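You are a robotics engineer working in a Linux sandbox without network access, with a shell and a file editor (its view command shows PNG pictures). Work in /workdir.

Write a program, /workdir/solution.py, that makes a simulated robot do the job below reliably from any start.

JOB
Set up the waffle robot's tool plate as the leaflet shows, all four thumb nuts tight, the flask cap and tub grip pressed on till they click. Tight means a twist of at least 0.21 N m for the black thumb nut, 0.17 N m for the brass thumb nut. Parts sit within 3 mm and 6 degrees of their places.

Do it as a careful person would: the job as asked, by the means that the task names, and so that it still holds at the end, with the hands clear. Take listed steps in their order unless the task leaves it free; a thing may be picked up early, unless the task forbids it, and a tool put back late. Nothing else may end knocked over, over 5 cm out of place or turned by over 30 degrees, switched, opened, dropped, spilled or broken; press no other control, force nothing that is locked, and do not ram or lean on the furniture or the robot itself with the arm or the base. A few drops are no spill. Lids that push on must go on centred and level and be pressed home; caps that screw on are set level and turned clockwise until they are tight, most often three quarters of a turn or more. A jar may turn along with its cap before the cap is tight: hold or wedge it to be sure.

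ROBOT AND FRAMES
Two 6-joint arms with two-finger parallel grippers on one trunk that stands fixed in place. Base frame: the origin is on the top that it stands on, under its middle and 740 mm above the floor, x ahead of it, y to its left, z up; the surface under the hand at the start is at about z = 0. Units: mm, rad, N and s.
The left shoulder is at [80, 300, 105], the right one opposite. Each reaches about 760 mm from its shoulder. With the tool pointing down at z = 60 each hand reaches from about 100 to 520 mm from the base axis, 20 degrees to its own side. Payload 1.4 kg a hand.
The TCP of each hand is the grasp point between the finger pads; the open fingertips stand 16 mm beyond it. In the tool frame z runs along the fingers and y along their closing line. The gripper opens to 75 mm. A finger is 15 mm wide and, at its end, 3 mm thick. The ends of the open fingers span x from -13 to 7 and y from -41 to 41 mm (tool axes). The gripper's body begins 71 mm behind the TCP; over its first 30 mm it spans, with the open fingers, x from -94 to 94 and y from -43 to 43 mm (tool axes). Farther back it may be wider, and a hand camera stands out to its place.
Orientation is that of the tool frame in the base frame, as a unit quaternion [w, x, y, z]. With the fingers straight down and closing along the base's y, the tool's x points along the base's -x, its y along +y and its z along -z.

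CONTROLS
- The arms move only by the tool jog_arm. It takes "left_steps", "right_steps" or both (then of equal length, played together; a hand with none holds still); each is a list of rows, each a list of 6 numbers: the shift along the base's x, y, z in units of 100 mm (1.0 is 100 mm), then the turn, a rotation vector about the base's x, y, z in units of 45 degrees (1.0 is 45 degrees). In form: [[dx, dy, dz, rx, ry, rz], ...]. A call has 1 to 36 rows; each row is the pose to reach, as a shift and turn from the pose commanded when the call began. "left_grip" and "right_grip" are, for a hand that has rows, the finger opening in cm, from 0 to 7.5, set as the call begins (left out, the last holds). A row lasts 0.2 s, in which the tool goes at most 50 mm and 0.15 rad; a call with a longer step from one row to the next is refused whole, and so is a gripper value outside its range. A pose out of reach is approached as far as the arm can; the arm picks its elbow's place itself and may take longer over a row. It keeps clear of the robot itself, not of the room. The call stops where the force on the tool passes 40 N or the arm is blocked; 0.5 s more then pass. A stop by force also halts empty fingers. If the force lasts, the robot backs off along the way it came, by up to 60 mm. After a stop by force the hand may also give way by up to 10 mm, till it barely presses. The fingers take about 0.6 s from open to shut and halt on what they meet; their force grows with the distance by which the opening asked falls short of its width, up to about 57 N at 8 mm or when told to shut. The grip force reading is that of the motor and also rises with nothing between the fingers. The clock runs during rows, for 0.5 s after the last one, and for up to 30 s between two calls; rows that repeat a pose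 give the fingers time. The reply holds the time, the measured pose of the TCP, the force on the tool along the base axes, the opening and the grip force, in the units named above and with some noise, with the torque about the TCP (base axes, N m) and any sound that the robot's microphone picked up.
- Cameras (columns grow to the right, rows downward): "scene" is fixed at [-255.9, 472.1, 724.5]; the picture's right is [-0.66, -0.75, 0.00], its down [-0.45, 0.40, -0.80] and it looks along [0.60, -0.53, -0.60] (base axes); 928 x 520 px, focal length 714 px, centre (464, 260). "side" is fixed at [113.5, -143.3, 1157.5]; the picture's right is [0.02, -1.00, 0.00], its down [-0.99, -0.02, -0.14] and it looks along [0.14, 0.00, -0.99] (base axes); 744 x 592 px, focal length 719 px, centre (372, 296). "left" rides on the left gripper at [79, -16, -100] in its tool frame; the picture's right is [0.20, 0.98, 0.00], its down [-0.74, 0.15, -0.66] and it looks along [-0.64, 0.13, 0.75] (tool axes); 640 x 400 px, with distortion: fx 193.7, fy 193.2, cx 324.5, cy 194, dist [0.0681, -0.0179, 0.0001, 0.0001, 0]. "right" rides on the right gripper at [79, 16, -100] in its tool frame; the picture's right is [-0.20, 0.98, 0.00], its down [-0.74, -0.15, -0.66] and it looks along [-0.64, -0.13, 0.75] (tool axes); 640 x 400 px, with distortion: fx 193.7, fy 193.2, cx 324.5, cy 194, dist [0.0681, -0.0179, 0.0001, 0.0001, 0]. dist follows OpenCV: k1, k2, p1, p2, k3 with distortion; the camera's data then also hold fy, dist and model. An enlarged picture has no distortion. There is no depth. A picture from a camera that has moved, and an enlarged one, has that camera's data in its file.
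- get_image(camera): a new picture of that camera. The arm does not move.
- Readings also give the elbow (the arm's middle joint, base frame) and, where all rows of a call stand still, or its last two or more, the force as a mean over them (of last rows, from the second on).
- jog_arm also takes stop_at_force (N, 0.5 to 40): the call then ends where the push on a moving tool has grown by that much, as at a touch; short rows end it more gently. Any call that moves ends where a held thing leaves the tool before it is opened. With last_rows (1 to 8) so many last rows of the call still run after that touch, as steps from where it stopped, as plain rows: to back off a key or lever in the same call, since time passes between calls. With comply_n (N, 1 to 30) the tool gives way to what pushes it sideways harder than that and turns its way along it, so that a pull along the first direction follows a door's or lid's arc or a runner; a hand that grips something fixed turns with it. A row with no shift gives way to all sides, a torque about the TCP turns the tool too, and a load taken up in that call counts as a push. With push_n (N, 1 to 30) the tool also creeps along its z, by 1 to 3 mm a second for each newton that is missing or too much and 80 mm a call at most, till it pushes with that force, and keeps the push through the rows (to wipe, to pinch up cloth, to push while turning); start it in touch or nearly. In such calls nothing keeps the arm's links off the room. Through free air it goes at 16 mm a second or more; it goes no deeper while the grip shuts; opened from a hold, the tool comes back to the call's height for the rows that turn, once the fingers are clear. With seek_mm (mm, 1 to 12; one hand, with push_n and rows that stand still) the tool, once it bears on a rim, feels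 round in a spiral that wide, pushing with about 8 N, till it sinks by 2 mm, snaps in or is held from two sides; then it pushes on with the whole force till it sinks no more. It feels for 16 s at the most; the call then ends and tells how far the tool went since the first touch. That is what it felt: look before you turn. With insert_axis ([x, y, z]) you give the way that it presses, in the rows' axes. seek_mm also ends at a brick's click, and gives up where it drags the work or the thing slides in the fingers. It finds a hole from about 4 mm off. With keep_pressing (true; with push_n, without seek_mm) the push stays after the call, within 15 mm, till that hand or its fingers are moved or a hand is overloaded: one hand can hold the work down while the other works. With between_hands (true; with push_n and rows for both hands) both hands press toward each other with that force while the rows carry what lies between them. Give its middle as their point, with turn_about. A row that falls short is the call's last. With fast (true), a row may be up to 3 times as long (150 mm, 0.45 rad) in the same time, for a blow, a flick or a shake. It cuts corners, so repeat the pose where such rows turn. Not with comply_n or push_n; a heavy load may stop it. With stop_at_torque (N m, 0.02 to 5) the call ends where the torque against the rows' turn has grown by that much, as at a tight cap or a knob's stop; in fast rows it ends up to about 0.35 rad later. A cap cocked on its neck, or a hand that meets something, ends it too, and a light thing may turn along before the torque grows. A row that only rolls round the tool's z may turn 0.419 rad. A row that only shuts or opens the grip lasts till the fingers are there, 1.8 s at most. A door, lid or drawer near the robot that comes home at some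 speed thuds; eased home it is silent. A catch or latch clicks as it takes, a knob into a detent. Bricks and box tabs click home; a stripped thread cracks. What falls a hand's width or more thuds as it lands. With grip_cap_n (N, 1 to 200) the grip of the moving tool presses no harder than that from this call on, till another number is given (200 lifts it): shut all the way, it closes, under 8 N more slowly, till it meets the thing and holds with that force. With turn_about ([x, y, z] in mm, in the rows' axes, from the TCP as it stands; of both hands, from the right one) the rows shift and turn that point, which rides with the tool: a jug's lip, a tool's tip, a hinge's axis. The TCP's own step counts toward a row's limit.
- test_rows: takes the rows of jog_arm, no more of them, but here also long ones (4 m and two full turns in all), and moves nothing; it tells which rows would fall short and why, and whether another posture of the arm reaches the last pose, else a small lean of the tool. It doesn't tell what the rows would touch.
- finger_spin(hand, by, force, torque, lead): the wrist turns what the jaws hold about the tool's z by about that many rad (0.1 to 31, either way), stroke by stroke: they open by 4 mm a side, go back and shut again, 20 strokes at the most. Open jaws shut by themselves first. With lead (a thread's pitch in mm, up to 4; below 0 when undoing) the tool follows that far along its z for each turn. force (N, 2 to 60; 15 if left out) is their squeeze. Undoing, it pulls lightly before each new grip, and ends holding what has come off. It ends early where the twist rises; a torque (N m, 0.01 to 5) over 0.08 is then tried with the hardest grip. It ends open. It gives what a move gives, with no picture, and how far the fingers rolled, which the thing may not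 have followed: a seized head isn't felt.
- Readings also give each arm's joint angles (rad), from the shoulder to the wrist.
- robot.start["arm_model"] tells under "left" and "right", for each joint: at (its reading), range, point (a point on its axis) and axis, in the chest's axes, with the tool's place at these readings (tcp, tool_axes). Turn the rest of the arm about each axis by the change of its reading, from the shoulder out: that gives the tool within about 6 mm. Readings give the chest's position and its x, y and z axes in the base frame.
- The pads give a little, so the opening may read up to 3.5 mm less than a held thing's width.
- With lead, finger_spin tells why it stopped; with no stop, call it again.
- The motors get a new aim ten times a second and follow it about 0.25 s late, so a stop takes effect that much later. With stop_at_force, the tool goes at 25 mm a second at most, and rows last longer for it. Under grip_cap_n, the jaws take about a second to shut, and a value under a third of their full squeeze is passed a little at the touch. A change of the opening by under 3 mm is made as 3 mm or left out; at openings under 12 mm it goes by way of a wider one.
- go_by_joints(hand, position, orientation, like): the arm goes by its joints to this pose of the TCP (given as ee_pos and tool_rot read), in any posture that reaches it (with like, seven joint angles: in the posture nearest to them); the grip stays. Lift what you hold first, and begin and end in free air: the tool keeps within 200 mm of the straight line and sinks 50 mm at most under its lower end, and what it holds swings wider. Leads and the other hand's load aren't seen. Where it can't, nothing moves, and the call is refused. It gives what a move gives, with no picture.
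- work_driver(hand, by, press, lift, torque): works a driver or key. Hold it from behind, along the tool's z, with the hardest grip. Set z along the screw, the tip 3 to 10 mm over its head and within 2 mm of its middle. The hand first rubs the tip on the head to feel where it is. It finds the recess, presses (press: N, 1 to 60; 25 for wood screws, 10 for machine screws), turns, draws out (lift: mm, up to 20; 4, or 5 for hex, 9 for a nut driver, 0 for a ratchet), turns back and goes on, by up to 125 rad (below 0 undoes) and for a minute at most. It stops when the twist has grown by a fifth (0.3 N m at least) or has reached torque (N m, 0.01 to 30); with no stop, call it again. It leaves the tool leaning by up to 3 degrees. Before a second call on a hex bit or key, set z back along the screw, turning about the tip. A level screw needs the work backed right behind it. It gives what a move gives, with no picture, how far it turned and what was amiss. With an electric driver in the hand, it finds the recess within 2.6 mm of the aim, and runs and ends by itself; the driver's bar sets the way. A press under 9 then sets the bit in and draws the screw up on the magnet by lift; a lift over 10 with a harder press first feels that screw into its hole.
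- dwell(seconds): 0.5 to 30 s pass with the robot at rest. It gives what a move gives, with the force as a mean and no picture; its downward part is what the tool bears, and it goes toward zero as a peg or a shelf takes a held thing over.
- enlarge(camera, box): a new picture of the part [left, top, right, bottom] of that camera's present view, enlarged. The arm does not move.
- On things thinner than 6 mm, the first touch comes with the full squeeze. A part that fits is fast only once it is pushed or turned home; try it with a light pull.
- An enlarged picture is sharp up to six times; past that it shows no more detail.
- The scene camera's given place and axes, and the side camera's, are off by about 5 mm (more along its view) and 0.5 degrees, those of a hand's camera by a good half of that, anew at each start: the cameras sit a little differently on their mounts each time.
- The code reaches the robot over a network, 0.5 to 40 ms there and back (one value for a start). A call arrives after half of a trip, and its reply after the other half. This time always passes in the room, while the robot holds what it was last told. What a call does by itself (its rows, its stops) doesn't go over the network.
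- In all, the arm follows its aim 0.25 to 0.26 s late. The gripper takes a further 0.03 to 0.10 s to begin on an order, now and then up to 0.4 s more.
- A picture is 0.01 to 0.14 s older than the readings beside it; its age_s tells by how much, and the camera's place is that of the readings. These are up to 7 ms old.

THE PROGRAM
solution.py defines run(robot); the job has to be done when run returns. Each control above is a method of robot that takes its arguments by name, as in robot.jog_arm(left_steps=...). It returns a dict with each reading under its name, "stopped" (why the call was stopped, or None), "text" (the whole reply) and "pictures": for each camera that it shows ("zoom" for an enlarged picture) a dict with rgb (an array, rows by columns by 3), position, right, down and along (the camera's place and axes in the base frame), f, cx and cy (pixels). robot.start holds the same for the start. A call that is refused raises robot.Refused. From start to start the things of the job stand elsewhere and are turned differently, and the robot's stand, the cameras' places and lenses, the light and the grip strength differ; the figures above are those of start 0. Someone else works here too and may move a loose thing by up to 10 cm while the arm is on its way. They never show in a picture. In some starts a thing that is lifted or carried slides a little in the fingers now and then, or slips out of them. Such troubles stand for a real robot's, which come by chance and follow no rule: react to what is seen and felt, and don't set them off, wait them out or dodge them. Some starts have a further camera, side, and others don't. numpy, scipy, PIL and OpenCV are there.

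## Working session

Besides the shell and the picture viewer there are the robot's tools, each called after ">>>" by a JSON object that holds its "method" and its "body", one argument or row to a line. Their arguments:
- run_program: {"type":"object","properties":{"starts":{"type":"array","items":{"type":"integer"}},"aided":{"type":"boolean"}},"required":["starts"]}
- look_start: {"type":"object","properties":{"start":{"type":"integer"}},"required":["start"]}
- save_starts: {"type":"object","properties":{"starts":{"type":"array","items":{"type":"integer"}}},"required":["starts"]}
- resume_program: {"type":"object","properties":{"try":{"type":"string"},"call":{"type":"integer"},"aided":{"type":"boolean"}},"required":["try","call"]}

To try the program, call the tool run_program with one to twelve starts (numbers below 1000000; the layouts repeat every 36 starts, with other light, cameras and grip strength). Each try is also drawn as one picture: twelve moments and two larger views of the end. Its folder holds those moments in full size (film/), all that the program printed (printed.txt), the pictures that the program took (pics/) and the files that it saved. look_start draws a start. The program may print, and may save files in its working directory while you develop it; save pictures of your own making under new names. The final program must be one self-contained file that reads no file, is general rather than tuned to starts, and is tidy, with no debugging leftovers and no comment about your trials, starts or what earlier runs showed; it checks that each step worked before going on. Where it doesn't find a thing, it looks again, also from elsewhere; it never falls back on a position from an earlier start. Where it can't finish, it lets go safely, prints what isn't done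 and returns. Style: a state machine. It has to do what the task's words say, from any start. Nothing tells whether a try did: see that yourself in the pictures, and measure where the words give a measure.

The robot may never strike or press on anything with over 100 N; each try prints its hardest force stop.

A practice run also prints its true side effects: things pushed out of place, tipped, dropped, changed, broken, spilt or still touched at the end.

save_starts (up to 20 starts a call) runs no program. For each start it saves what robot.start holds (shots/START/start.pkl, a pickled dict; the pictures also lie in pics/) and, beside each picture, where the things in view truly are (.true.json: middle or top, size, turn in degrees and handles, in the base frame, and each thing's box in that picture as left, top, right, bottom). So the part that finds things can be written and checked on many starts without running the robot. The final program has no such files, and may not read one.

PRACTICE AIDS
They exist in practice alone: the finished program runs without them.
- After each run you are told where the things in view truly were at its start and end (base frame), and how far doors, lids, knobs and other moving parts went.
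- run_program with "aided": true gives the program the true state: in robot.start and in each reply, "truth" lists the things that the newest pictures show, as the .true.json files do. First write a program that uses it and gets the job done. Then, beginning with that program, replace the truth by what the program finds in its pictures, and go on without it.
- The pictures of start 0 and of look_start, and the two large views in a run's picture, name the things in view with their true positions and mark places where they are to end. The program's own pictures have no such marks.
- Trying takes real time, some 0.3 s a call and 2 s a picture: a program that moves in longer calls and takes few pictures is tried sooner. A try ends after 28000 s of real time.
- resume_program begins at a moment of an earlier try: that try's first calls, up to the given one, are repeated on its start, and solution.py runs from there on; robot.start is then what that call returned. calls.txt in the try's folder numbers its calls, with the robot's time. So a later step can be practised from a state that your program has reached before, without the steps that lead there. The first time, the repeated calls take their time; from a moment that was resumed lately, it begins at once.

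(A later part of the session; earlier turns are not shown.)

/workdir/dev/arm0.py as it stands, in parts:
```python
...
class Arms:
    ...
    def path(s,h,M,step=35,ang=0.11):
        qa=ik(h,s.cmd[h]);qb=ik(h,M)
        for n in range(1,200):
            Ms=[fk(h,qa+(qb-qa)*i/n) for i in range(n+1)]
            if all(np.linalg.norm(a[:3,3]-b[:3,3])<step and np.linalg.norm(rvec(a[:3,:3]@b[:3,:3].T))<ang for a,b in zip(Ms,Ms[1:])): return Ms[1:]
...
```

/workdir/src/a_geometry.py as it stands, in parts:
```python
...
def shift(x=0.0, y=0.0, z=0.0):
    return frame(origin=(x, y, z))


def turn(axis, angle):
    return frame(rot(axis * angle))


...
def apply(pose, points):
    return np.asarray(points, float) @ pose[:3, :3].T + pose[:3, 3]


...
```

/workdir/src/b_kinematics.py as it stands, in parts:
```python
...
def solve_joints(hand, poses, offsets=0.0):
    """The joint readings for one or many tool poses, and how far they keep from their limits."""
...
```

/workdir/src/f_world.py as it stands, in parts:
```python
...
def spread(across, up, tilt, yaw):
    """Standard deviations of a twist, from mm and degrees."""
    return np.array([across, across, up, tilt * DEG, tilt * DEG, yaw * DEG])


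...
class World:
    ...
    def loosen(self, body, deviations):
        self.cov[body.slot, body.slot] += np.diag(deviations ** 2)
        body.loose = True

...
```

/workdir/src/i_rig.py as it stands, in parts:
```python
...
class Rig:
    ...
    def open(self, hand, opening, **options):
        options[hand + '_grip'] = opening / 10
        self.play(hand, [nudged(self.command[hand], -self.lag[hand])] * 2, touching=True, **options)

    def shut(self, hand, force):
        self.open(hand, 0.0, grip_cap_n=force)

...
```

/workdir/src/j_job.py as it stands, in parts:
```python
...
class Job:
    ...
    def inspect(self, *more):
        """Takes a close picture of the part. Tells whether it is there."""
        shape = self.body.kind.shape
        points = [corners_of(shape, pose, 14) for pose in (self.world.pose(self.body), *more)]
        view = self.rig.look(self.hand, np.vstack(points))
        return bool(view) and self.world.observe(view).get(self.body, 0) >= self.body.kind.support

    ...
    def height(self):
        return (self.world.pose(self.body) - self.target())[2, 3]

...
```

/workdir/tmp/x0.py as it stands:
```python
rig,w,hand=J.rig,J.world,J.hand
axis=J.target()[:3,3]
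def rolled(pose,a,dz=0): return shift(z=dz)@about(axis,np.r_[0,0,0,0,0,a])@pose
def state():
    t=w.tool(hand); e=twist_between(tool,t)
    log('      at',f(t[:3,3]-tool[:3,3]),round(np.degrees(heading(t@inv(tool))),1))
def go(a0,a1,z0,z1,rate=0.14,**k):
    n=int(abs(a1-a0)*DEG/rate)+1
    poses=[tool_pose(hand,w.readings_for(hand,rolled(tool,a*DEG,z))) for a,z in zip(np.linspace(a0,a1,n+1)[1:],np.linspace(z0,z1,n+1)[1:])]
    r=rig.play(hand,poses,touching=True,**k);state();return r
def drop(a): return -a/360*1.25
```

>>> {"method": "resume_program", "body": {
  "try": "012_start5",
  "call": 213
}}

```text
start 5: the program ran to its end; ended at 387 s after 23 calls; force stops 0; side effects: none; picture: runs/013_start5/film.png
truly, at the start (base frame, mm): fork dock middle [268.0, 108.0, 6.0], turned 99.0 degrees; flask holder middle [420.0, 73.0, 18.0], turned -60.0 degrees; tub cradle middle [207.0, -397.0, 8.0], turned -89.0 degrees; fork body middle [242.0, 208.0, 23.0], turned -24.0 degrees; fork skewer middle [517.0, 196.0, 6.0], turned -74.0 degrees; fork skewer middle [219.0, 302.0, 6.0], turned 54.0 degrees; fork clamp middle [453.0, 309.0, 8.0], turned 15.0 degrees; small flask middle [592.0, -467.0, 46.0], turned -80.0 degrees; small batter tub middle [197.0, -511.0, 23.0], turned -101.0 degrees; corded pull block middle [389.0, -394.0, 16.0], turned 131.0 degrees; oil brush middle [473.0, -555.0, 36.0], turned -79.0 degrees; black thumb nut middle [483.0, -177.0, 8.0], turned -155.0 degrees; black thumb nut middle [192.0, -55.0, 8.0], turned 79.0 degrees; black thumb nut middle [516.0, -56.0, 8.0], turned -64.0 degrees; brass thumb nut middle [466.0, -291.0, 8.0], turned -12.0 degrees; flask cap middle [138.0, -138.0, 9.0], turned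 47.0 degrees
truly, at the end (base frame, mm): fork dock middle [277.0, -25.0, 18.0], turned -90.0 degrees; flask holder middle [278.0, -115.0, 30.0], turned -90.0 degrees; tub cradle middle [314.0, -200.0, 20.0], turned -90.0 degrees; fork body middle [242.0, 208.0, 23.0], turned -24.0 degrees; fork skewer middle [517.0, 196.0, 6.0], turned -74.0 degrees; fork skewer middle [219.0, 302.0, 6.0], turned 54.0 degrees; fork clamp middle [453.0, 309.0, 8.0], turned 15.0 degrees; small flask middle [592.0, -467.0, 46.0], turned -80.0 degrees; small batter tub middle [197.0, -511.0, 23.0], turned -101.0 degrees; corded pull block middle [389.0, -394.0, 16.0], turned 131.0 degrees; oil brush middle [473.0, -555.0, 36.0], turned -79.0 degrees; black thumb nut middle [483.0, -177.0, 8.0], turned -155.0 degrees; black thumb nut middle [237.0, -200.0, 30.0], turned -59.0 degrees; black thumb nut middle [516.0, -56.0, 8.0], turned -64.0 degrees; brass thumb nut middle [466.0, -291.0, 8.0], turned -12.0 degrees; flask cap middle [138.0, -138.0, 9.0], turned 47.0 degrees
```

```bash
cd /workdir; cat runs/013_start5/log.txt | cut -c1-250 | grep -v _grip | sed 's/jog_ar r//' | paste -sd' ' | sed 's/\[[0-9]*|[0-9]*s\] *at/ at/g; s/\[\([0-9]*\)|[0-9]*s\] */\n\1 /g'
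```

```text
215 2 [-0.3 0.1 1.6]  -> [240.3 -206.6 42.1] F [3 1 -2] M [-0.07 0.22 0.09] gap 26.7 21.9    at [0.8 -0.5 -6.3] 75.3 
216 2 [-0.7 0.4 0.5]  -> [239.8 -206.7 42.0] F [-4 -2 -0] M [-0.17 -0.01 0.10] gap 26.7 21.8    at [0.9 -1.0 -7.0] 44.9 
217 2 [-0.8 0.7 0.1]  -> [238.3 -206.0 42.3] F [-3 -3 -2] M [0.15 0.01 0.08] gap 26.7 22.1    at [-0.0 -0.8 -6.9] 15.2 
218 2 [-0.8 1.0 -0.3]  -> [237.9 -205.0 42.1] F [1 -0 -1] M [0.12 -0.03 0.08] gap 26.7 21.9    at [0.3 -0.5 -6.9] -14.8 
219 2 [-0.5 1.0 -0.7]  -> [237.2 -203.9 41.3] F [4 2 0] M [-0.12 0.14 0.08] gap 26.7 21.4    at [0.2 -0.1 -7.1] -44.9 
220 2 [-0.2 0.7 -1.0]  -> [236.9 -203.2 40.3] F [2 1 3] M [-0.03 -0.19 0.10] gap 26.7 21.7    at [0.4 0.0 -7.2] -74.8 
221 2 [0.2 0.3 -1.2]  -> [236.7 -202.1 39.3] F [3 -0 -0] M [0.10 -0.15 0.08] gap 26.7 21.4    at [0.3 0.9 -7.2] -104.8 
223 10 [3.3 -4.1 1.0]  -> [242.0 -205.0 40.6] F [2 0 0] M [-0.01 -0.01 -0.04] gap 37.8 0.1    at [2.4 0.9 -6.7] 104.2 
224 view 40 right cradle 0.99 plate 0.93 nut 0.77 
224 height 1.0898380806457624 
226 2 [-0.5 0.3 0.9]  -> [240.1 -206.2 41.4] F [-4 -2 -1] M [0.12 -0.23 0.10] gap 26.7 22.2    at [0.7 -0.4 -7.0] 75.4 
227 2 [-0.7 0.3 0.5]  -> [239.9 -206.1 42.1] F [-5 -1 -0] M [-0.14 -0.06 0.12] gap 26.7 21.4    at [0.9 -0.5 -7.0] 45.0 
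228 2 [-0.8 0.6 0.1]  -> [239.0 -205.6 42.1] F [-4 -2 0] M [0.03 -0.03 0.06] gap 26.7 21.3    at [0.6 -0.5 -7.1] 15.1 
229 2 [-0.8 1.0 -0.3]  -> [238.0 -204.5 41.8] F [5 2 1] M [0.05 0.20 0.09] gap 26.7 21.9    at [0.3 -0.1 -7.2] -14.5 
230 2 [-0.5 0.9 -0.7]  -> [237.7 -203.7 40.8] F [5 1 4] M [-0.09 0.14 0.05] gap 26.7 21.4    at [0.7 -0.0 -7.6] -44.8 
231 2 [-0.2 0.7 -1.0]  -> [237.0 -203.2 39.8] F [3 -0 0] M [0.20 -0.10 0.27] gap 26.7 21.5    at [0.4 -0.0 -7.7] -73.9 
232 2 [0.0 0.2 -0.4]  -> [236.6 -202.7 39.3] F [3 1 1] M [-0.07 -0.01 0.30] gap 27.0 22.5    at [0.1 0.4 -7.8] -83.1 
233 2 [0.1 0.1 -0.4]  -> [236.8 -202.9 38.8] F [4 1 0] M [0.01 0.05 0.26] gap 26.7 21.6    at [0.3 -0.0 -8.0] -94.1 
234 2 [0.1 0.1 -0.4]  -> [237.0 -203.3 38.3] F [2 -1 2] M [0.08 -0.10 0.21] gap 26.4 22.3    at [0.5 -0.5 -8.1] -103.5 
236 view 41 right cradle 0.97 nut 0.92 
236 height -0.42990195148229304
```

```bash
cd /workdir; cat > tmp/x1.py <<'E'
exec(open('/workdir/tmp/x0.py').read())
tool=J.tool0;z=J.z
rig.open(hand,38);go(-75,60,z,z,0.4)
rig.shut(hand,200)
for a in range(60,20,-4): go(a,a-4,z,z)
for a in range(20,-100,-20): go(a,a-20,z,z,0.4)
rig.open(hand,38)
w.loosen(J.body,spread(0.1,1,0.1,0));J.inspect();log('height',J.height())
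E
cat > dev/cfg.json <<'E'
{"keep":1,"resume":"013_start5/s0231_tighten.pkl","script":"/workdir/tmp/x1.py"}
E
cat > tmp/lg.sh <<'E'
#!/bin/bash
cat /workdir/runs/$1*/log.txt | cut -c1-${2:-250} | sed 's/jog_ar //' | paste -sd' ' | sed 's/\[[0-9]*|[0-9]*s\] *at/ at/g; s/\[\([0-9]*\)|[0-9]*s\] */\n\1 /g'
E
chmod +x tmp/lg.sh
```

```text
(no output)
```

>>> {"method": "resume_program", "body": {
  "try": "013_start5",
  "call": 231
}}

```text
start 5: the program ran to its end; ended at 398 s after 17 calls; force stops 0; side effects: plate nut is still touched; picture: runs/014_start5/film.png
truly, at the start (base frame, mm): fork dock middle [268.0, 108.0, 6.0], turned 99.0 degrees; flask holder middle [420.0, 73.0, 18.0], turned -60.0 degrees; tub cradle middle [207.0, -397.0, 8.0], turned -89.0 degrees; fork body middle [242.0, 208.0, 23.0], turned -24.0 degrees; fork skewer middle [517.0, 196.0, 6.0], turned -74.0 degrees; fork skewer middle [219.0, 302.0, 6.0], turned 54.0 degrees; fork clamp middle [453.0, 309.0, 8.0], turned 15.0 degrees; small flask middle [592.0, -467.0, 46.0], turned -80.0 degrees; small batter tub middle [197.0, -511.0, 23.0], turned -101.0 degrees; corded pull block middle [389.0, -394.0, 16.0], turned 131.0 degrees; oil brush middle [473.0, -555.0, 36.0], turned -79.0 degrees; black thumb nut middle [483.0, -177.0, 8.0], turned -155.0 degrees; black thumb nut middle [192.0, -55.0, 8.0], turned 79.0 degrees; black thumb nut middle [516.0, -56.0, 8.0], turned -64.0 degrees; brass thumb nut middle [466.0, -291.0, 8.0], turned -12.0 degrees; flask cap middle [138.0, -138.0, 9.0], turned 47.0 degrees
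truly, at the end (base frame, mm): fork dock middle [277.0, -25.0, 18.0], turned -90.0 degrees; flask holder middle [278.0, -115.0, 30.0], turned -90.0 degrees; tub cradle middle [314.0, -200.0, 20.0], turned -90.0 degrees; fork body middle [242.0, 208.0, 23.0], turned -24.0 degrees; fork skewer middle [517.0, 196.0, 6.0], turned -74.0 degrees; fork skewer middle [219.0, 302.0, 6.0], turned 54.0 degrees; fork clamp middle [453.0, 309.0, 8.0], turned 15.0 degrees; small flask middle [592.0, -467.0, 46.0], turned -80.0 degrees; small batter tub middle [197.0, -511.0, 23.0], turned -101.0 degrees; corded pull block middle [389.0, -394.0, 16.0], turned 131.0 degrees; oil brush middle [473.0, -555.0, 36.0], turned -79.0 degrees; black thumb nut middle [483.0, -177.0, 8.0], turned -155.0 degrees; black thumb nut middle [237.0, -200.0, 30.0], turned -86.0 degrees; black thumb nut middle [516.0, -56.0, 8.0], turned -64.0 degrees; brass thumb nut middle [466.0, -291.0, 8.0], turned -12.0 degrees; flask cap middle [138.0, -138.0, 9.0], turned 47.0 degrees
Traceback (most recent call last):
  File "/workdir/dev/hooks.py", line 93, in run
    if CFG.get('script'): exec(open(CFG['script']).read(),dict(globals(),J=J,R=R));return
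                          ~~~~^^^^^^^^^^^^^^^^^^^^^^^^^^^^^^^^^^^^^^^^^^^^^^^^^^^^
  File "<string>", line 6, in <module>
  File "<string>", line 10, in go
  File "/workdir/src/i_rig.py", line 69, in play
    self.note(self.robot.jog_arm(**options))
              ~~~~~~~~~~~~~~~~~~^^^^^^^^^^^
  File "/workdir/dev/hooks.py", line 22, in call
    r=getattr(s.r,n)(**k)
Refused: row 1 steps farther than a row can; nothing moved

real 14 s calls 248
```

```bash
cd /workdir; tmp/lg.sh 014
```

```text
232 r 2 [0.0 0.0 0.0] {'right_grip': 3.8} -> [237.8 -202.5 40.0] F [1 1 -0] M [0.00 0.01 0.04] gap 37.8 0.0   
233 r 6 [2.7 -3.7 1.3]  -> [238.7 -204.2 40.3] F [3 2 1] M [-0.04 0.02 -0.03] gap 37.8 0.0    at [-0.6 1.7 -8.4] 59.3 
234 r 2 [0.0 0.0 0.0] {'grip_cap_n': 200, 'right_grip': 0.0} -> [240.0 -204.8 40.2] F [-0 1 -0] M [-0.04 -0.19 0.01] gap 26.4 56.1   
235 r 1 [-0.1 0.1 0.1]  -> [240.0 -204.9 40.3] F [-4 -1 -1] M [-0.19 -0.12 0.21] gap 26.4 56.3    at [0.8 0.9 -8.4] 57.1 
236 r 1 [-0.1 0.1 0.1]  -> [240.1 -204.7 40.5] F [-3 -4 -0] M [0.15 -0.08 0.27] gap 26.1 56.0    at [1.0 1.1 -8.3] 53.2 
237 r 1 [-0.1 0.1 0.1]  -> [240.1 -204.6 40.5] F [-0 2 0] M [-0.16 0.06 0.31] gap 26.1 55.7    at [1.0 1.1 -8.3] 49.8 
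238 r 1 [-0.1 0.1 0.1]  -> [240.4 -204.0 40.6] F [-3 1 -0] M [-0.18 -0.09 0.46] gap 26.1 55.7    at [1.4 1.7 -8.4] 45.8 
239 r 1 [-0.1 0.1 0.0]  -> [240.3 -204.1 40.7] F [-6 -2 -1] M [-0.02 -0.45 0.47] gap 26.1 56.2    at [1.4 1.5 -8.3] 42.3 
240 r 1 [-0.1 0.1 0.0]  -> [240.4 -204.1 40.7] F [-4 -3 0] M [0.03 -0.29 0.53] gap 25.8 56.3    at [1.6 1.5 -8.3] 38.5 
241 r 1 [-0.1 0.1 0.0]  -> [240.7 -204.3 40.8] F [-7 -1 0] M [-0.06 -0.44 0.65] gap 26.1 56.3    at [2.0 1.2 -8.2] 34.5 
242 r 1 [-0.1 0.1 0.0]  -> [240.9 -204.0 40.9] F [1 5 -1] M [-0.41 -0.18 0.67] gap 26.1 55.9    at [2.3 1.4 -8.1] 31.0 
243 r 1 [-0.1 0.1 0.0]  -> [241.0 -204.0 41.0] F [0 5 -1] M [-0.48 -0.28 0.72] gap 26.1 55.9    at [2.5 1.3 -8.0] 27.3 
244 r 1 [-0.1 0.1 0.0]  -> [241.1 -203.9 41.0] F [4 4 -1] M [-0.18 0.23 0.71] gap 26.1 55.4    at [2.6 1.3 -8.0] 23.8 
245 r 1 [-0.5 0.6 -0.1]  -> [243.2 -202.9 40.7] F [3 2 1] M [0.09 0.16 0.22] gap 26.4 55.9    at [5.2 1.9 -8.2] 2.8 
246 r 1 [-0.5 0.7 -0.2]  -> [247.8 -202.7 40.1] F [8 1 1] M [0.14 0.20 0.09] gap 23.4 55.5    at [10.2 1.6 -8.3] -19.4 
247 r 1 [-0.4 0.6 -0.4]  -> [260.3 -203.3 38.6] F [1 -1 -0] M [0.00 -0.06 0.00] gap 0.0 43.4 stopped in row 1 (right hand): the held thing left the tool; the commanded pose is now the measured one stopped in row 1 (right hand): the h  at [22.6 0.2 -8.9] -40.0 
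```

```bash
cd /workdir; cp solution.py tmp/devsol.py; cat > solution.py <<'E'
import time
def run(robot):
    t=time.time()
    for i in range(4):
        s=1 if i%2==0 else -1
        robot.jog_arm(right_steps=[[0,0.02*k*s,0,0,0,0] for k in range(1,31)])
    print(round(t)%10000,round(time.time())%10000)
E
```

```text
(no output)
```

>>> {"method": "run_program", "body": {
  "starts": [5,1,2,3]
}}

```text
start 5: the program ran to its end; ended at 26 s after 4 calls; force stops 0; side effects: none; picture: runs/015_start5/film.png
truly, at the start (base frame, mm): fork dock middle [268.0, 108.0, 6.0], turned 99.0 degrees; flask holder middle [420.0, 73.0, 18.0], turned -60.0 degrees; tub cradle middle [207.0, -397.0, 8.0], turned -89.0 degrees; fork body middle [242.0, 208.0, 23.0], turned -24.0 degrees; fork skewer middle [517.0, 196.0, 6.0], turned -74.0 degrees; fork skewer middle [219.0, 302.0, 6.0], turned 54.0 degrees; fork clamp middle [453.0, 309.0, 8.0], turned 15.0 degrees; small flask middle [592.0, -467.0, 46.0], turned -80.0 degrees; small batter tub middle [197.0, -511.0, 23.0], turned -101.0 degrees; corded pull block middle [389.0, -394.0, 16.0], turned 131.0 degrees; oil brush middle [473.0, -555.0, 36.0], turned -79.0 degrees; black thumb nut middle [483.0, -177.0, 8.0], turned -155.0 degrees; black thumb nut middle [192.0, -55.0, 8.0], turned 79.0 degrees; black thumb nut middle [516.0, -56.0, 8.0], turned -64.0 degrees; brass thumb nut middle [466.0, -291.0, 8.0], turned -12.0 degrees; flask cap middle [138.0, -138.0, 9.0], turned 47.0 degrees
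truly, at the end (base frame, mm): fork dock middle [268.0, 108.0, 6.0], turned 99.0 degrees; flask holder middle [420.0, 73.0, 18.0], turned -60.0 degrees; tub cradle middle [207.0, -397.0, 8.0], turned -89.0 degrees; fork body middle [242.0, 208.0, 23.0], turned -24.0 degrees; fork skewer middle [517.0, 196.0, 6.0], turned -74.0 degrees; fork skewer middle [219.0, 302.0, 6.0], turned 54.0 degrees; fork clamp middle [453.0, 309.0, 8.0], turned 15.0 degrees; small flask middle [592.0, -467.0, 46.0], turned -80.0 degrees; small batter tub middle [197.0, -511.0, 23.0], turned -101.0 degrees; corded pull block middle [389.0, -394.0, 16.0], turned 131.0 degrees; oil brush middle [473.0, -555.0, 36.0], turned -79.0 degrees; black thumb nut middle [483.0, -177.0, 8.0], turned -155.0 degrees; black thumb nut middle [192.0, -55.0, 8.0], turned 79.0 degrees; black thumb nut middle [516.0, -56.0, 8.0], turned -64.0 degrees; brass thumb nut middle [466.0, -291.0, 8.0], turned -12.0 degrees; flask cap middle [138.0, -138.0, 9.0], turned 47.0 degrees
1502 1513

start 1: the program ran to its end; ended at 26 s after 4 calls; force stops 0; side effects: none; picture: runs/015_start1/film.png
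truly, at the start (base frame, mm): fork dock middle [332.0, 377.0, 6.0], turned -80.0 degrees; flask holder middle [268.0, 626.0, 18.0], turned -165.0 degrees; tub cradle middle [170.0, -101.0, 8.0], turned 100.0 degrees; fork body middle [117.0, 131.0, 23.0], turned 12.0 degrees; fork skewer middle [414.0, 515.0, 6.0], turned 143.0 degrees; fork skewer middle [183.0, 412.0, 6.0], turned -171.0 degrees; fork clamp middle [469.0, 330.0, 8.0], turned 134.0 degrees; small flask middle [388.0, -140.0, 46.0], turned 65.0 degrees; small batter tub middle [327.0, -298.0, 23.0], turned 3.0 degrees; corded pull block middle [199.0, -233.0, 16.0], turned 53.0 degrees; oil brush middle [318.0, -53.0, 36.0], turned -138.0 degrees; black thumb nut middle [435.0, 219.0, 8.0], turned 15.0 degrees; black thumb nut middle [404.0, -64.0, 8.0], turned -154.0 degrees; black thumb nut middle [564.0, -76.0, 8.0], turned 136.0 degrees; brass thumb nut middle [318.0, -128.0, 8.0], turned 63.0 degrees; flask cap middle [461.0, 114.0, 9.0], turned 127.0 degrees
truly, at the end (base frame, mm): fork dock middle [332.0, 377.0, 6.0], turned -80.0 degrees; flask holder middle [268.0, 626.0, 18.0], turned -165.0 degrees; tub cradle middle [170.0, -101.0, 8.0], turned 100.0 degrees; fork body middle [117.0, 131.0, 23.0], turned 12.0 degrees; fork skewer middle [414.0, 515.0, 6.0], turned 143.0 degrees; fork skewer middle [183.0, 412.0, 6.0], turned -171.0 degrees; fork clamp middle [469.0, 330.0, 8.0], turned 134.0 degrees; small flask middle [388.0, -140.0, 46.0], turned 65.0 degrees; small batter tub middle [327.0, -298.0, 23.0], turned 3.0 degrees; corded pull block middle [199.0, -233.0, 16.0], turned 53.0 degrees; oil brush middle [318.0, -53.0, 36.0], turned -138.0 degrees; black thumb nut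 middle [435.0, 219.0, 8.0], turned 15.0 degrees; black thumb nut middle [404.0, -64.0, 8.0], turned -154.0 degrees; black thumb nut middle [564.0, -76.0, 8.0], turned 136.0 degrees; brass thumb nut middle [318.0, -128.0, 8.0], turned 63.0 degrees; flask cap middle [461.0, 114.0, 9.0], turned 127.0 degrees
1500 1510

start 2: the program ran to its end; ended at 26 s after 4 calls; force stops 0; side effects: none; picture: runs/015_start2/film.png
truly, at the start (base frame, mm): fork dock middle [291.0, 56.0, 6.0], turned -122.0 degrees; flask holder middle [454.0, 17.0, 18.0], turned 13.0 degrees; tub cradle middle [244.0, -528.0, 8.0], turned -114.0 degrees; fork body middle [216.0, 231.0, 23.0], turned -61.0 degrees; fork skewer middle [593.0, -1.0, 6.0], turned -46.0 degrees; fork skewer middle [86.0, 117.0, 6.0], turned 35.0 degrees; fork clamp middle [473.0, 186.0, 8.0], turned -82.0 degrees; small flask middle [169.0, -667.0, 46.0], turned -151.0 degrees; small batter tub middle [530.0, -637.0, 23.0], turned 66.0 degrees; corded pull block middle [365.0, -678.0, 16.0], turned -131.0 degrees; oil brush middle [428.0, -545.0, 36.0], turned 81.0 degrees; black thumb nut middle [354.0, 148.0, 8.0], turned 5.0 degrees; black thumb nut middle [508.0, -253.0, 8.0], turned 2.0 degrees; black thumb nut middle [446.0, -270.0, 8.0], turned 52.0 degrees; brass thumb nut middle [189.0, -78.0, 8.0], turned -126.0 degrees; flask cap middle [450.0, -85.0, 9.0], turned -159.0 degrees
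truly, at the end (base frame, mm): fork dock middle [291.0, 56.0, 6.0], turned -122.0 degrees; flask holder middle [454.0, 17.0, 18.0], turned 13.0 degrees; tub cradle middle [244.0, -528.0, 8.0], turned -114.0 degrees; fork body middle [216.0, 231.0, 23.0], turned -61.0 degrees; fork skewer middle [593.0, -1.0, 6.0], turned -46.0 degrees; fork skewer middle [86.0, 117.0, 6.0], turned 35.0 degrees; fork clamp middle [473.0, 186.0, 8.0], turned -82.0 degrees; small flask middle [169.0, -667.0, 46.0], turned -151.0 degrees; small batter tub middle [530.0, -637.0, 23.0], turned 66.0 degrees; corded pull block middle [365.0, -678.0, 16.0], turned -131.0 degrees; oil brush middle [428.0, -545.0, 36.0], turned 81.0 degrees; black thumb nut middle [354.0, 148.0, 8.0], turned 5.0 degrees; black thumb nut middle [508.0, -253.0, 8.0], turned 2.0 degrees; black thumb nut middle [446.0, -270.0, 8.0], turned 52.0 degrees; brass thumb nut middle [189.0, -78.0, 8.0], turned -126.0 degrees; flask cap middle [450.0, -85.0, 9.0], turned -159.0 degrees
1503 1513

start 3: the program ran to its end; ended at 26 s after 4 calls; force stops 0; side effects: none; picture: runs/015_start3/film.png
truly, at the start (base frame, mm): fork dock middle [220.0, 61.0, 6.0], turned -52.0 degrees; flask holder middle [401.0, 70.0, 18.0], turned 50.0 degrees; tub cradle middle [294.0, -371.0, 8.0], turned -101.0 degrees; fork body middle [236.0, 192.0, 23.0], turned -65.0 degrees; fork skewer middle [491.0, 171.0, 6.0], turned -84.0 degrees; fork skewer middle [228.0, 362.0, 6.0], turned -14.0 degrees; fork clamp middle [377.0, 239.0, 8.0], turned 94.0 degrees; small flask middle [444.0, -579.0, 46.0], turned -15.0 degrees; small batter tub middle [234.0, -464.0, 23.0], turned -88.0 degrees; corded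 pull block middle [404.0, -483.0, 16.0], turned 0.0 degrees; oil brush middle [239.0, -568.0, 36.0], turned 76.0 degrees; black thumb nut middle [538.0, -17.0, 8.0], turned 177.0 degrees; black thumb nut middle [497.0, -224.0, 8.0], turned 151.0 degrees; black thumb nut middle [431.0, -82.0, 8.0], turned -126.0 degrees; brass thumb nut middle [543.0, -85.0, 8.0], turned 127.0 degrees; flask cap middle [434.0, -144.0, 9.0], turned -103.0 degrees
truly, at the end (base frame, mm): fork dock middle [220.0, 61.0, 6.0], turned -52.0 degrees; flask holder middle [401.0, 70.0, 18.0], turned 50.0 degrees; tub cradle middle [294.0, -371.0, 8.0], turned -101.0 degrees; fork body middle [236.0, 192.0, 23.0], turned -65.0 degrees; fork skewer middle [491.0, 171.0, 6.0], turned -84.0 degrees; fork skewer middle [228.0, 362.0, 6.0], turned -14.0 degrees; fork clamp middle [377.0, 239.0, 8.0], turned 94.0 degrees; small flask middle [444.0, -579.0, 46.0], turned -15.0 degrees; small batter tub middle [234.0, -464.0, 23.0], turned -88.0 degrees; corded pull block middle [404.0, -483.0, 16.0], turned 0.0 degrees; oil brush middle [239.0, -568.0, 36.0], turned 76.0 degrees; black thumb nut middle [538.0, -17.0, 8.0], turned 177.0 degrees; black thumb nut middle [497.0, -224.0, 8.0], turned 151.0 degrees; black thumb nut middle [431.0, -82.0, 8.0], turned -126.0 degrees; brass thumb nut middle [543.0, -85.0, 8.0], turned 127.0 degrees; flask cap middle [434.0, -144.0, 9.0], turned -103.0 degrees
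1503 1514
```

```bash
cd /workdir; cp tmp/devsol.py solution.py; nproc; free -m
```

```text
2
               total        used        free      shared  buff/cache   available
Mem:            3984         352        3633          13         220        3632
Swap:              0           0           0
```

```bash
cd /workdir; cat > tmp/r.py <<'E'
import sys;sys.path[:0]=['src','dev']
from h_planner import *
for py in (-250,-150,-50,0,50,150,250):
    plate=shift(315,py)@turn(Z,-np.pi/2);s=''
    for name,p in (('dock',(-125,-78,41)),('hold',(-35,-78,41)),('crad',(50,-78,41)),('brass',(-125,-11,71))):
        q=apply(plate,p);s+=' %s'%name
        for hand in SIDES:
            T=np.array([shift(*q)@turn(Z,a*DEG)@FINGERS_DOWN for a in range(-180,180,5)])
            ok=solve_joints(hand,T)[1]>4*DEG
            runs=[len(x)*5 for x in ''.join('x' if o else ' ' for o in np.roll(ok,-np.argmin(ok))).split()]
            s+=' '+hand[0]+str(runs)
    print(py,s)
E
python3 tmp/r.py; sed -n 1,175p src/d_views.py
```

```text
-250  dock l[60, 60] r[245] hold l[] r[255] crad l[] r[255] brass l[] r[245]
-150  dock l[240] r[240] hold l[75, 75] r[245] crad l[] r[250] brass l[240] r[240]
-50  dock l[245] r[235] hold l[240] r[240] crad l[240] r[245] brass l[240] r[60, 60]
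0  dock l[245] r[60, 60] hold l[240] r[240] crad l[240] r[245] brass l[245] r[]
50  dock l[245] r[] hold l[245] r[235] crad l[245] r[245] brass l[245] r[]
150  dock l[255] r[] hold l[250] r[] crad l[245] r[240] brass l[245] r[]
250  dock l[250] r[] hold l[255] r[] crad l[250] r[] brass l[250] r[]
from c_shapes import *

# ------------------------------------------------------------------------------------- views


def picture_pose(picture):
    axes = np.array([picture['right'], picture['down'], picture['along']], float).T
    left, _, right = np.linalg.svd(axes)
    return frame(left @ right, picture['position'])


def lens_matrix(picture):
    return np.array([[picture['f'], 0, picture['cx'] - 0.5],
                     [0, picture.get('fy', picture['f']), picture['cy'] - 0.5], [0, 0, 1]])


def stitch(whole, tiles):
    """One undistorted picture from enlarged tiles, with the exposure of the whole picture."""
    focal = float(np.median([tile['f'] for tile in tiles]))
    starts = [-np.array([tile['cx'], tile['cy']]) / tile['f'] for tile in tiles]
    ends = [start + np.array(tile['rgb'].shape[1::-1]) / tile['f']
            for start, tile in zip(starts, tiles)]
    low, high = np.min(starts, 0), np.max(ends, 0)
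    result = dict(whole, f=focal, fy=focal, cx=-low[0] * focal, cy=-low[1] * focal)
    size = tuple(int(extent) for extent in (high - low) * focal)

    def warped(picture):
        lens = np.array(picture.get('dist', np.zeros(5)))
        u, v = cv2.initUndistortRectifyMap(lens_matrix(picture), lens, None, lens_matrix(result),
                                           size, cv2.CV_32F)
        height, width = picture['rgb'].shape[:2]
        rgb = cv2.remap(picture['rgb'], u, v, cv2.INTER_CUBIC, borderMode=cv2.BORDER_REPLICATE)
        return rgb.astype(np.float32), np.minimum(np.minimum(u, width - 1 - u),
                                                  np.minimum(v, height - 1 - v))

    backdrop, depth = warped(whole)
    total, weights = backdrop * 1e-3, np.full(depth.shape, 1e-3, np.float32)
    for tile in tiles:
        rgb, inside = warped(tile)
        shared = ((inside > 0) & (depth > 0) & (rgb[..., 0] < 240))[::4, ::4]
        gain = (backdrop[::4, ::4][shared].sum(0) + 1) / (rgb[::4, ::4][shared].sum(0) + 1)
        weight = np.clip(inside, 0, 30) ** 2
        total += rgb * gain * weight[..., None]
        weights += weight
    result['rgb'] = np.clip(total / weights[..., None], 0, 255).astype(np.uint8)
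    result['blank'] = (weights < 0.5) & (depth < 0)
    return result


class View:
    """An undistorted picture with the present estimate of its camera's pose."""

    def __init__(self, camera, picture):
        self.camera = camera
        self.given = picture_pose(picture)
        self.pose = self.given
        self.focal, self.centre = picture['f'], lens_matrix(picture)[:2, 2]
        self.rgb = picture['rgb']
        self.size = np.array(self.rgb.shape[1::-1])
        self.blocked = picture.get('blank', np.zeros(self.rgb.shape[:2])).astype(np.uint8)
        self.screens = []  # (shape, pose in the camera's frame) of the camera's own hand
        self._cache = {}

    @property
    def eye(self):
        return self.pose[:3, 3]

    def project(self, points):
        """Pixels and depths of points."""
        local = (points - self.eye) @ self.pose[:3, :3]
        depth = np.maximum(local[..., 2], 1e-3)
        return local[..., :2] / depth[..., None] * self.focal + self.centre, depth

    def scale_at(self, point):
        """Pixels for each mm at a point."""
        return self.focal / max(self.project(point)[1], 30.0)

    def lookup(self, image, pixels):
        """The image's values at the pixels; it may be a reduced copy of the picture."""
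        ratio = image.shape[1] / self.size[0]
        u = np.clip((pixels[..., 0] + 0.5) * ratio, 0, image.shape[1] - 1).astype(np.int32)
        v = np.clip((pixels[..., 1] + 0.5) * ratio, 0, image.shape[0] - 1).astype(np.int32)
        return image[v, u]

    def within(self, pixels):
        return ((pixels > 3) & (pixels < self.size - 4)).all(-1)

    def shows(self, points):
        """Which points lie in the picture, clear of the robot's arms."""
        pixels, depth = self.project(points)
        return self.within(pixels) & (depth > 20) & (self.lookup(self.blocked, pixels) == 0)

    def fill(self, image, corners, value=1):
        """Paints the outline of a convex solid."""
        pixels, depth = self.project(corners)
        pixels = np.clip(pixels[depth > 10], -3e4, 3e4)
        if len(pixels) > 2:
            cv2.fillConvexPoly(image, cv2.convexHull(pixels.round().astype(np.int32)), value)

    def smooth(self, sigma):
        if ('smooth', sigma) not in self._cache:
            blurred = cv2.GaussianBlur(self.rgb.astype(np.float32), (0, 0), sigma)
            self._cache['smooth', sigma] = blurred
        return self._cache['smooth', sigma]

    def edge_field(self, blur):
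        """Edges as vectors at twice their normal's angle, spread over about so many pixels."""
        level = int(np.clip(round(2 * np.log2(max(blur, 1.0))), 0, 11))
        if ('field', level) not in self._cache:
            sigma = 2 ** (level / 2)
            step = max(1, int(sigma / 2))
            image = self._thin_edges()
            if step > 1:
                image = cv2.resize(image, None, fx=1 / step, fy=1 / step,
                                   interpolation=cv2.INTER_AREA)
            image = cv2.GaussianBlur(image, (0, 0), sigma / step) * (2.5 * sigma)
            image /= np.maximum(1, np.hypot(image[..., :1], image[..., 1:]))
            image[[0, -1]], image[:, [0, -1]] = 0, 0
            self._cache['field', level] = np.ascontiguousarray(image).view(np.complex64)[..., 0]
        return self._cache['field', level]

    def _thin_edges(self):
        if 'thin' not in self._cache:
            image = self.smooth(1.2)
            floor = cv2.transform(image, np.full((1, 3), 0.05 / 3))[..., None] + 4
            gx, gy = (cv2.Sobel(image, -1, *order) * 0.225 / floor for order in ((1, 0), (0, 1)))
            thin = cv2.Canny((gx * 200).astype(np.int16), (gy * 200).astype(np.int16), 50, 90,
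                             L2gradient=True)
            where = np.nonzero((thin > 0) & (self.blocked == 0))
            gx, gy = gx[where], gy[where]
            xx, xy, yy = (gx * gx).sum(1), (gx * gy).sum(1), (gy * gy).sum(1)
            self._cache['thin'] = np.zeros((*thin.shape, 2), np.float32)
            self._cache['thin'][where] = np.c_[xx - yy, 2 * xy] / (xx + yy + 0.6)[:, None]
        return self._cache['thin']

    def nearest_edges(self, pixels, normals, reach):
        """How far along each normal the likeliest edge lies (pixels), and its strength (0 to 1)."""
        sigma, step = (0.7, 0.5) if reach < 5 else (1.2, 1.0) if reach < 12 else (2.0, 2.0)
        count = int(np.ceil(reach / step)) + 2
        offsets = np.arange(-count, count + 1) * step
        line = pixels[:, None] + normals[:, None] * offsets[:, None]
        profile = 0
        for aside in (-1.5, 0, 1.5):
            spots = (line + aside * sigma * normals[:, None, ::-1] * (1, -1)).astype(np.float32)
            profile = profile + cv2.remap(self.smooth(sigma), spots, None, cv2.INTER_LINEAR,
                                          borderMode=cv2.BORDER_REPLICATE) / 3
        slope = norm(profile[:, 2:] - profile[:, :-2]) * (sigma + 0.6) / (2 * step)
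        before, here, after, offsets = slope[:, :-2], slope[:, 1:-1], slope[:, 2:], offsets[2:-2]
        contrast = (here / (profile[:, 2:-2].mean(2) * 0.05 + 4)) ** 2
        strength = np.where((here >= before) & (here > after), contrast / (contrast + 1), 0)
        merit = strength * (here / (here.max(1, keepdims=True) + 1e-6)) ** 0.3
        best = np.arange(len(pixels)), (merit * np.exp(-1.4 * (offsets / reach) ** 2)).argmax(1)
        bend = np.minimum(before[best] - 2 * here[best] + after[best], -1e-6)
        fraction = np.clip(0.5 * (before[best] - after[best]) / bend, -0.5, 0.5)
        return offsets[best[1]] + step * fraction, strength[best]


def visible_edges(view, shape, pose, others=()):
    """Points and tangents (six columns) of the edges that a posed shape shows in a view."""
    points, tangents = shape.edges(apply(inv(pose), view.eye))
    edges = np.c_[apply(pose, points), tangents @ pose[:3, :3].T]
    sight = unit(edges[:, :3] - view.eye)
    edges = edges[view.shows(edges[:, :3]) & (abs((sight * edges[:, 3:]).sum(1)) < 0.96)]
    screens = [(other, view.pose @ place, 1.0) for other, place in view.screens]
    for other, place, grow in screens + [(*each, 0.3) for each in others]:
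        if len(edges):
            back = inv(place)
            edges = edges[~other.hides(apply(back, edges[:, :3]), apply(back, view.eye), grow)]
    return edges


def moved(edges, motion):
    return np.c_[apply(motion, edges[:, :3]), edges[:, 3:] @ motion[:3, :3].T]
```

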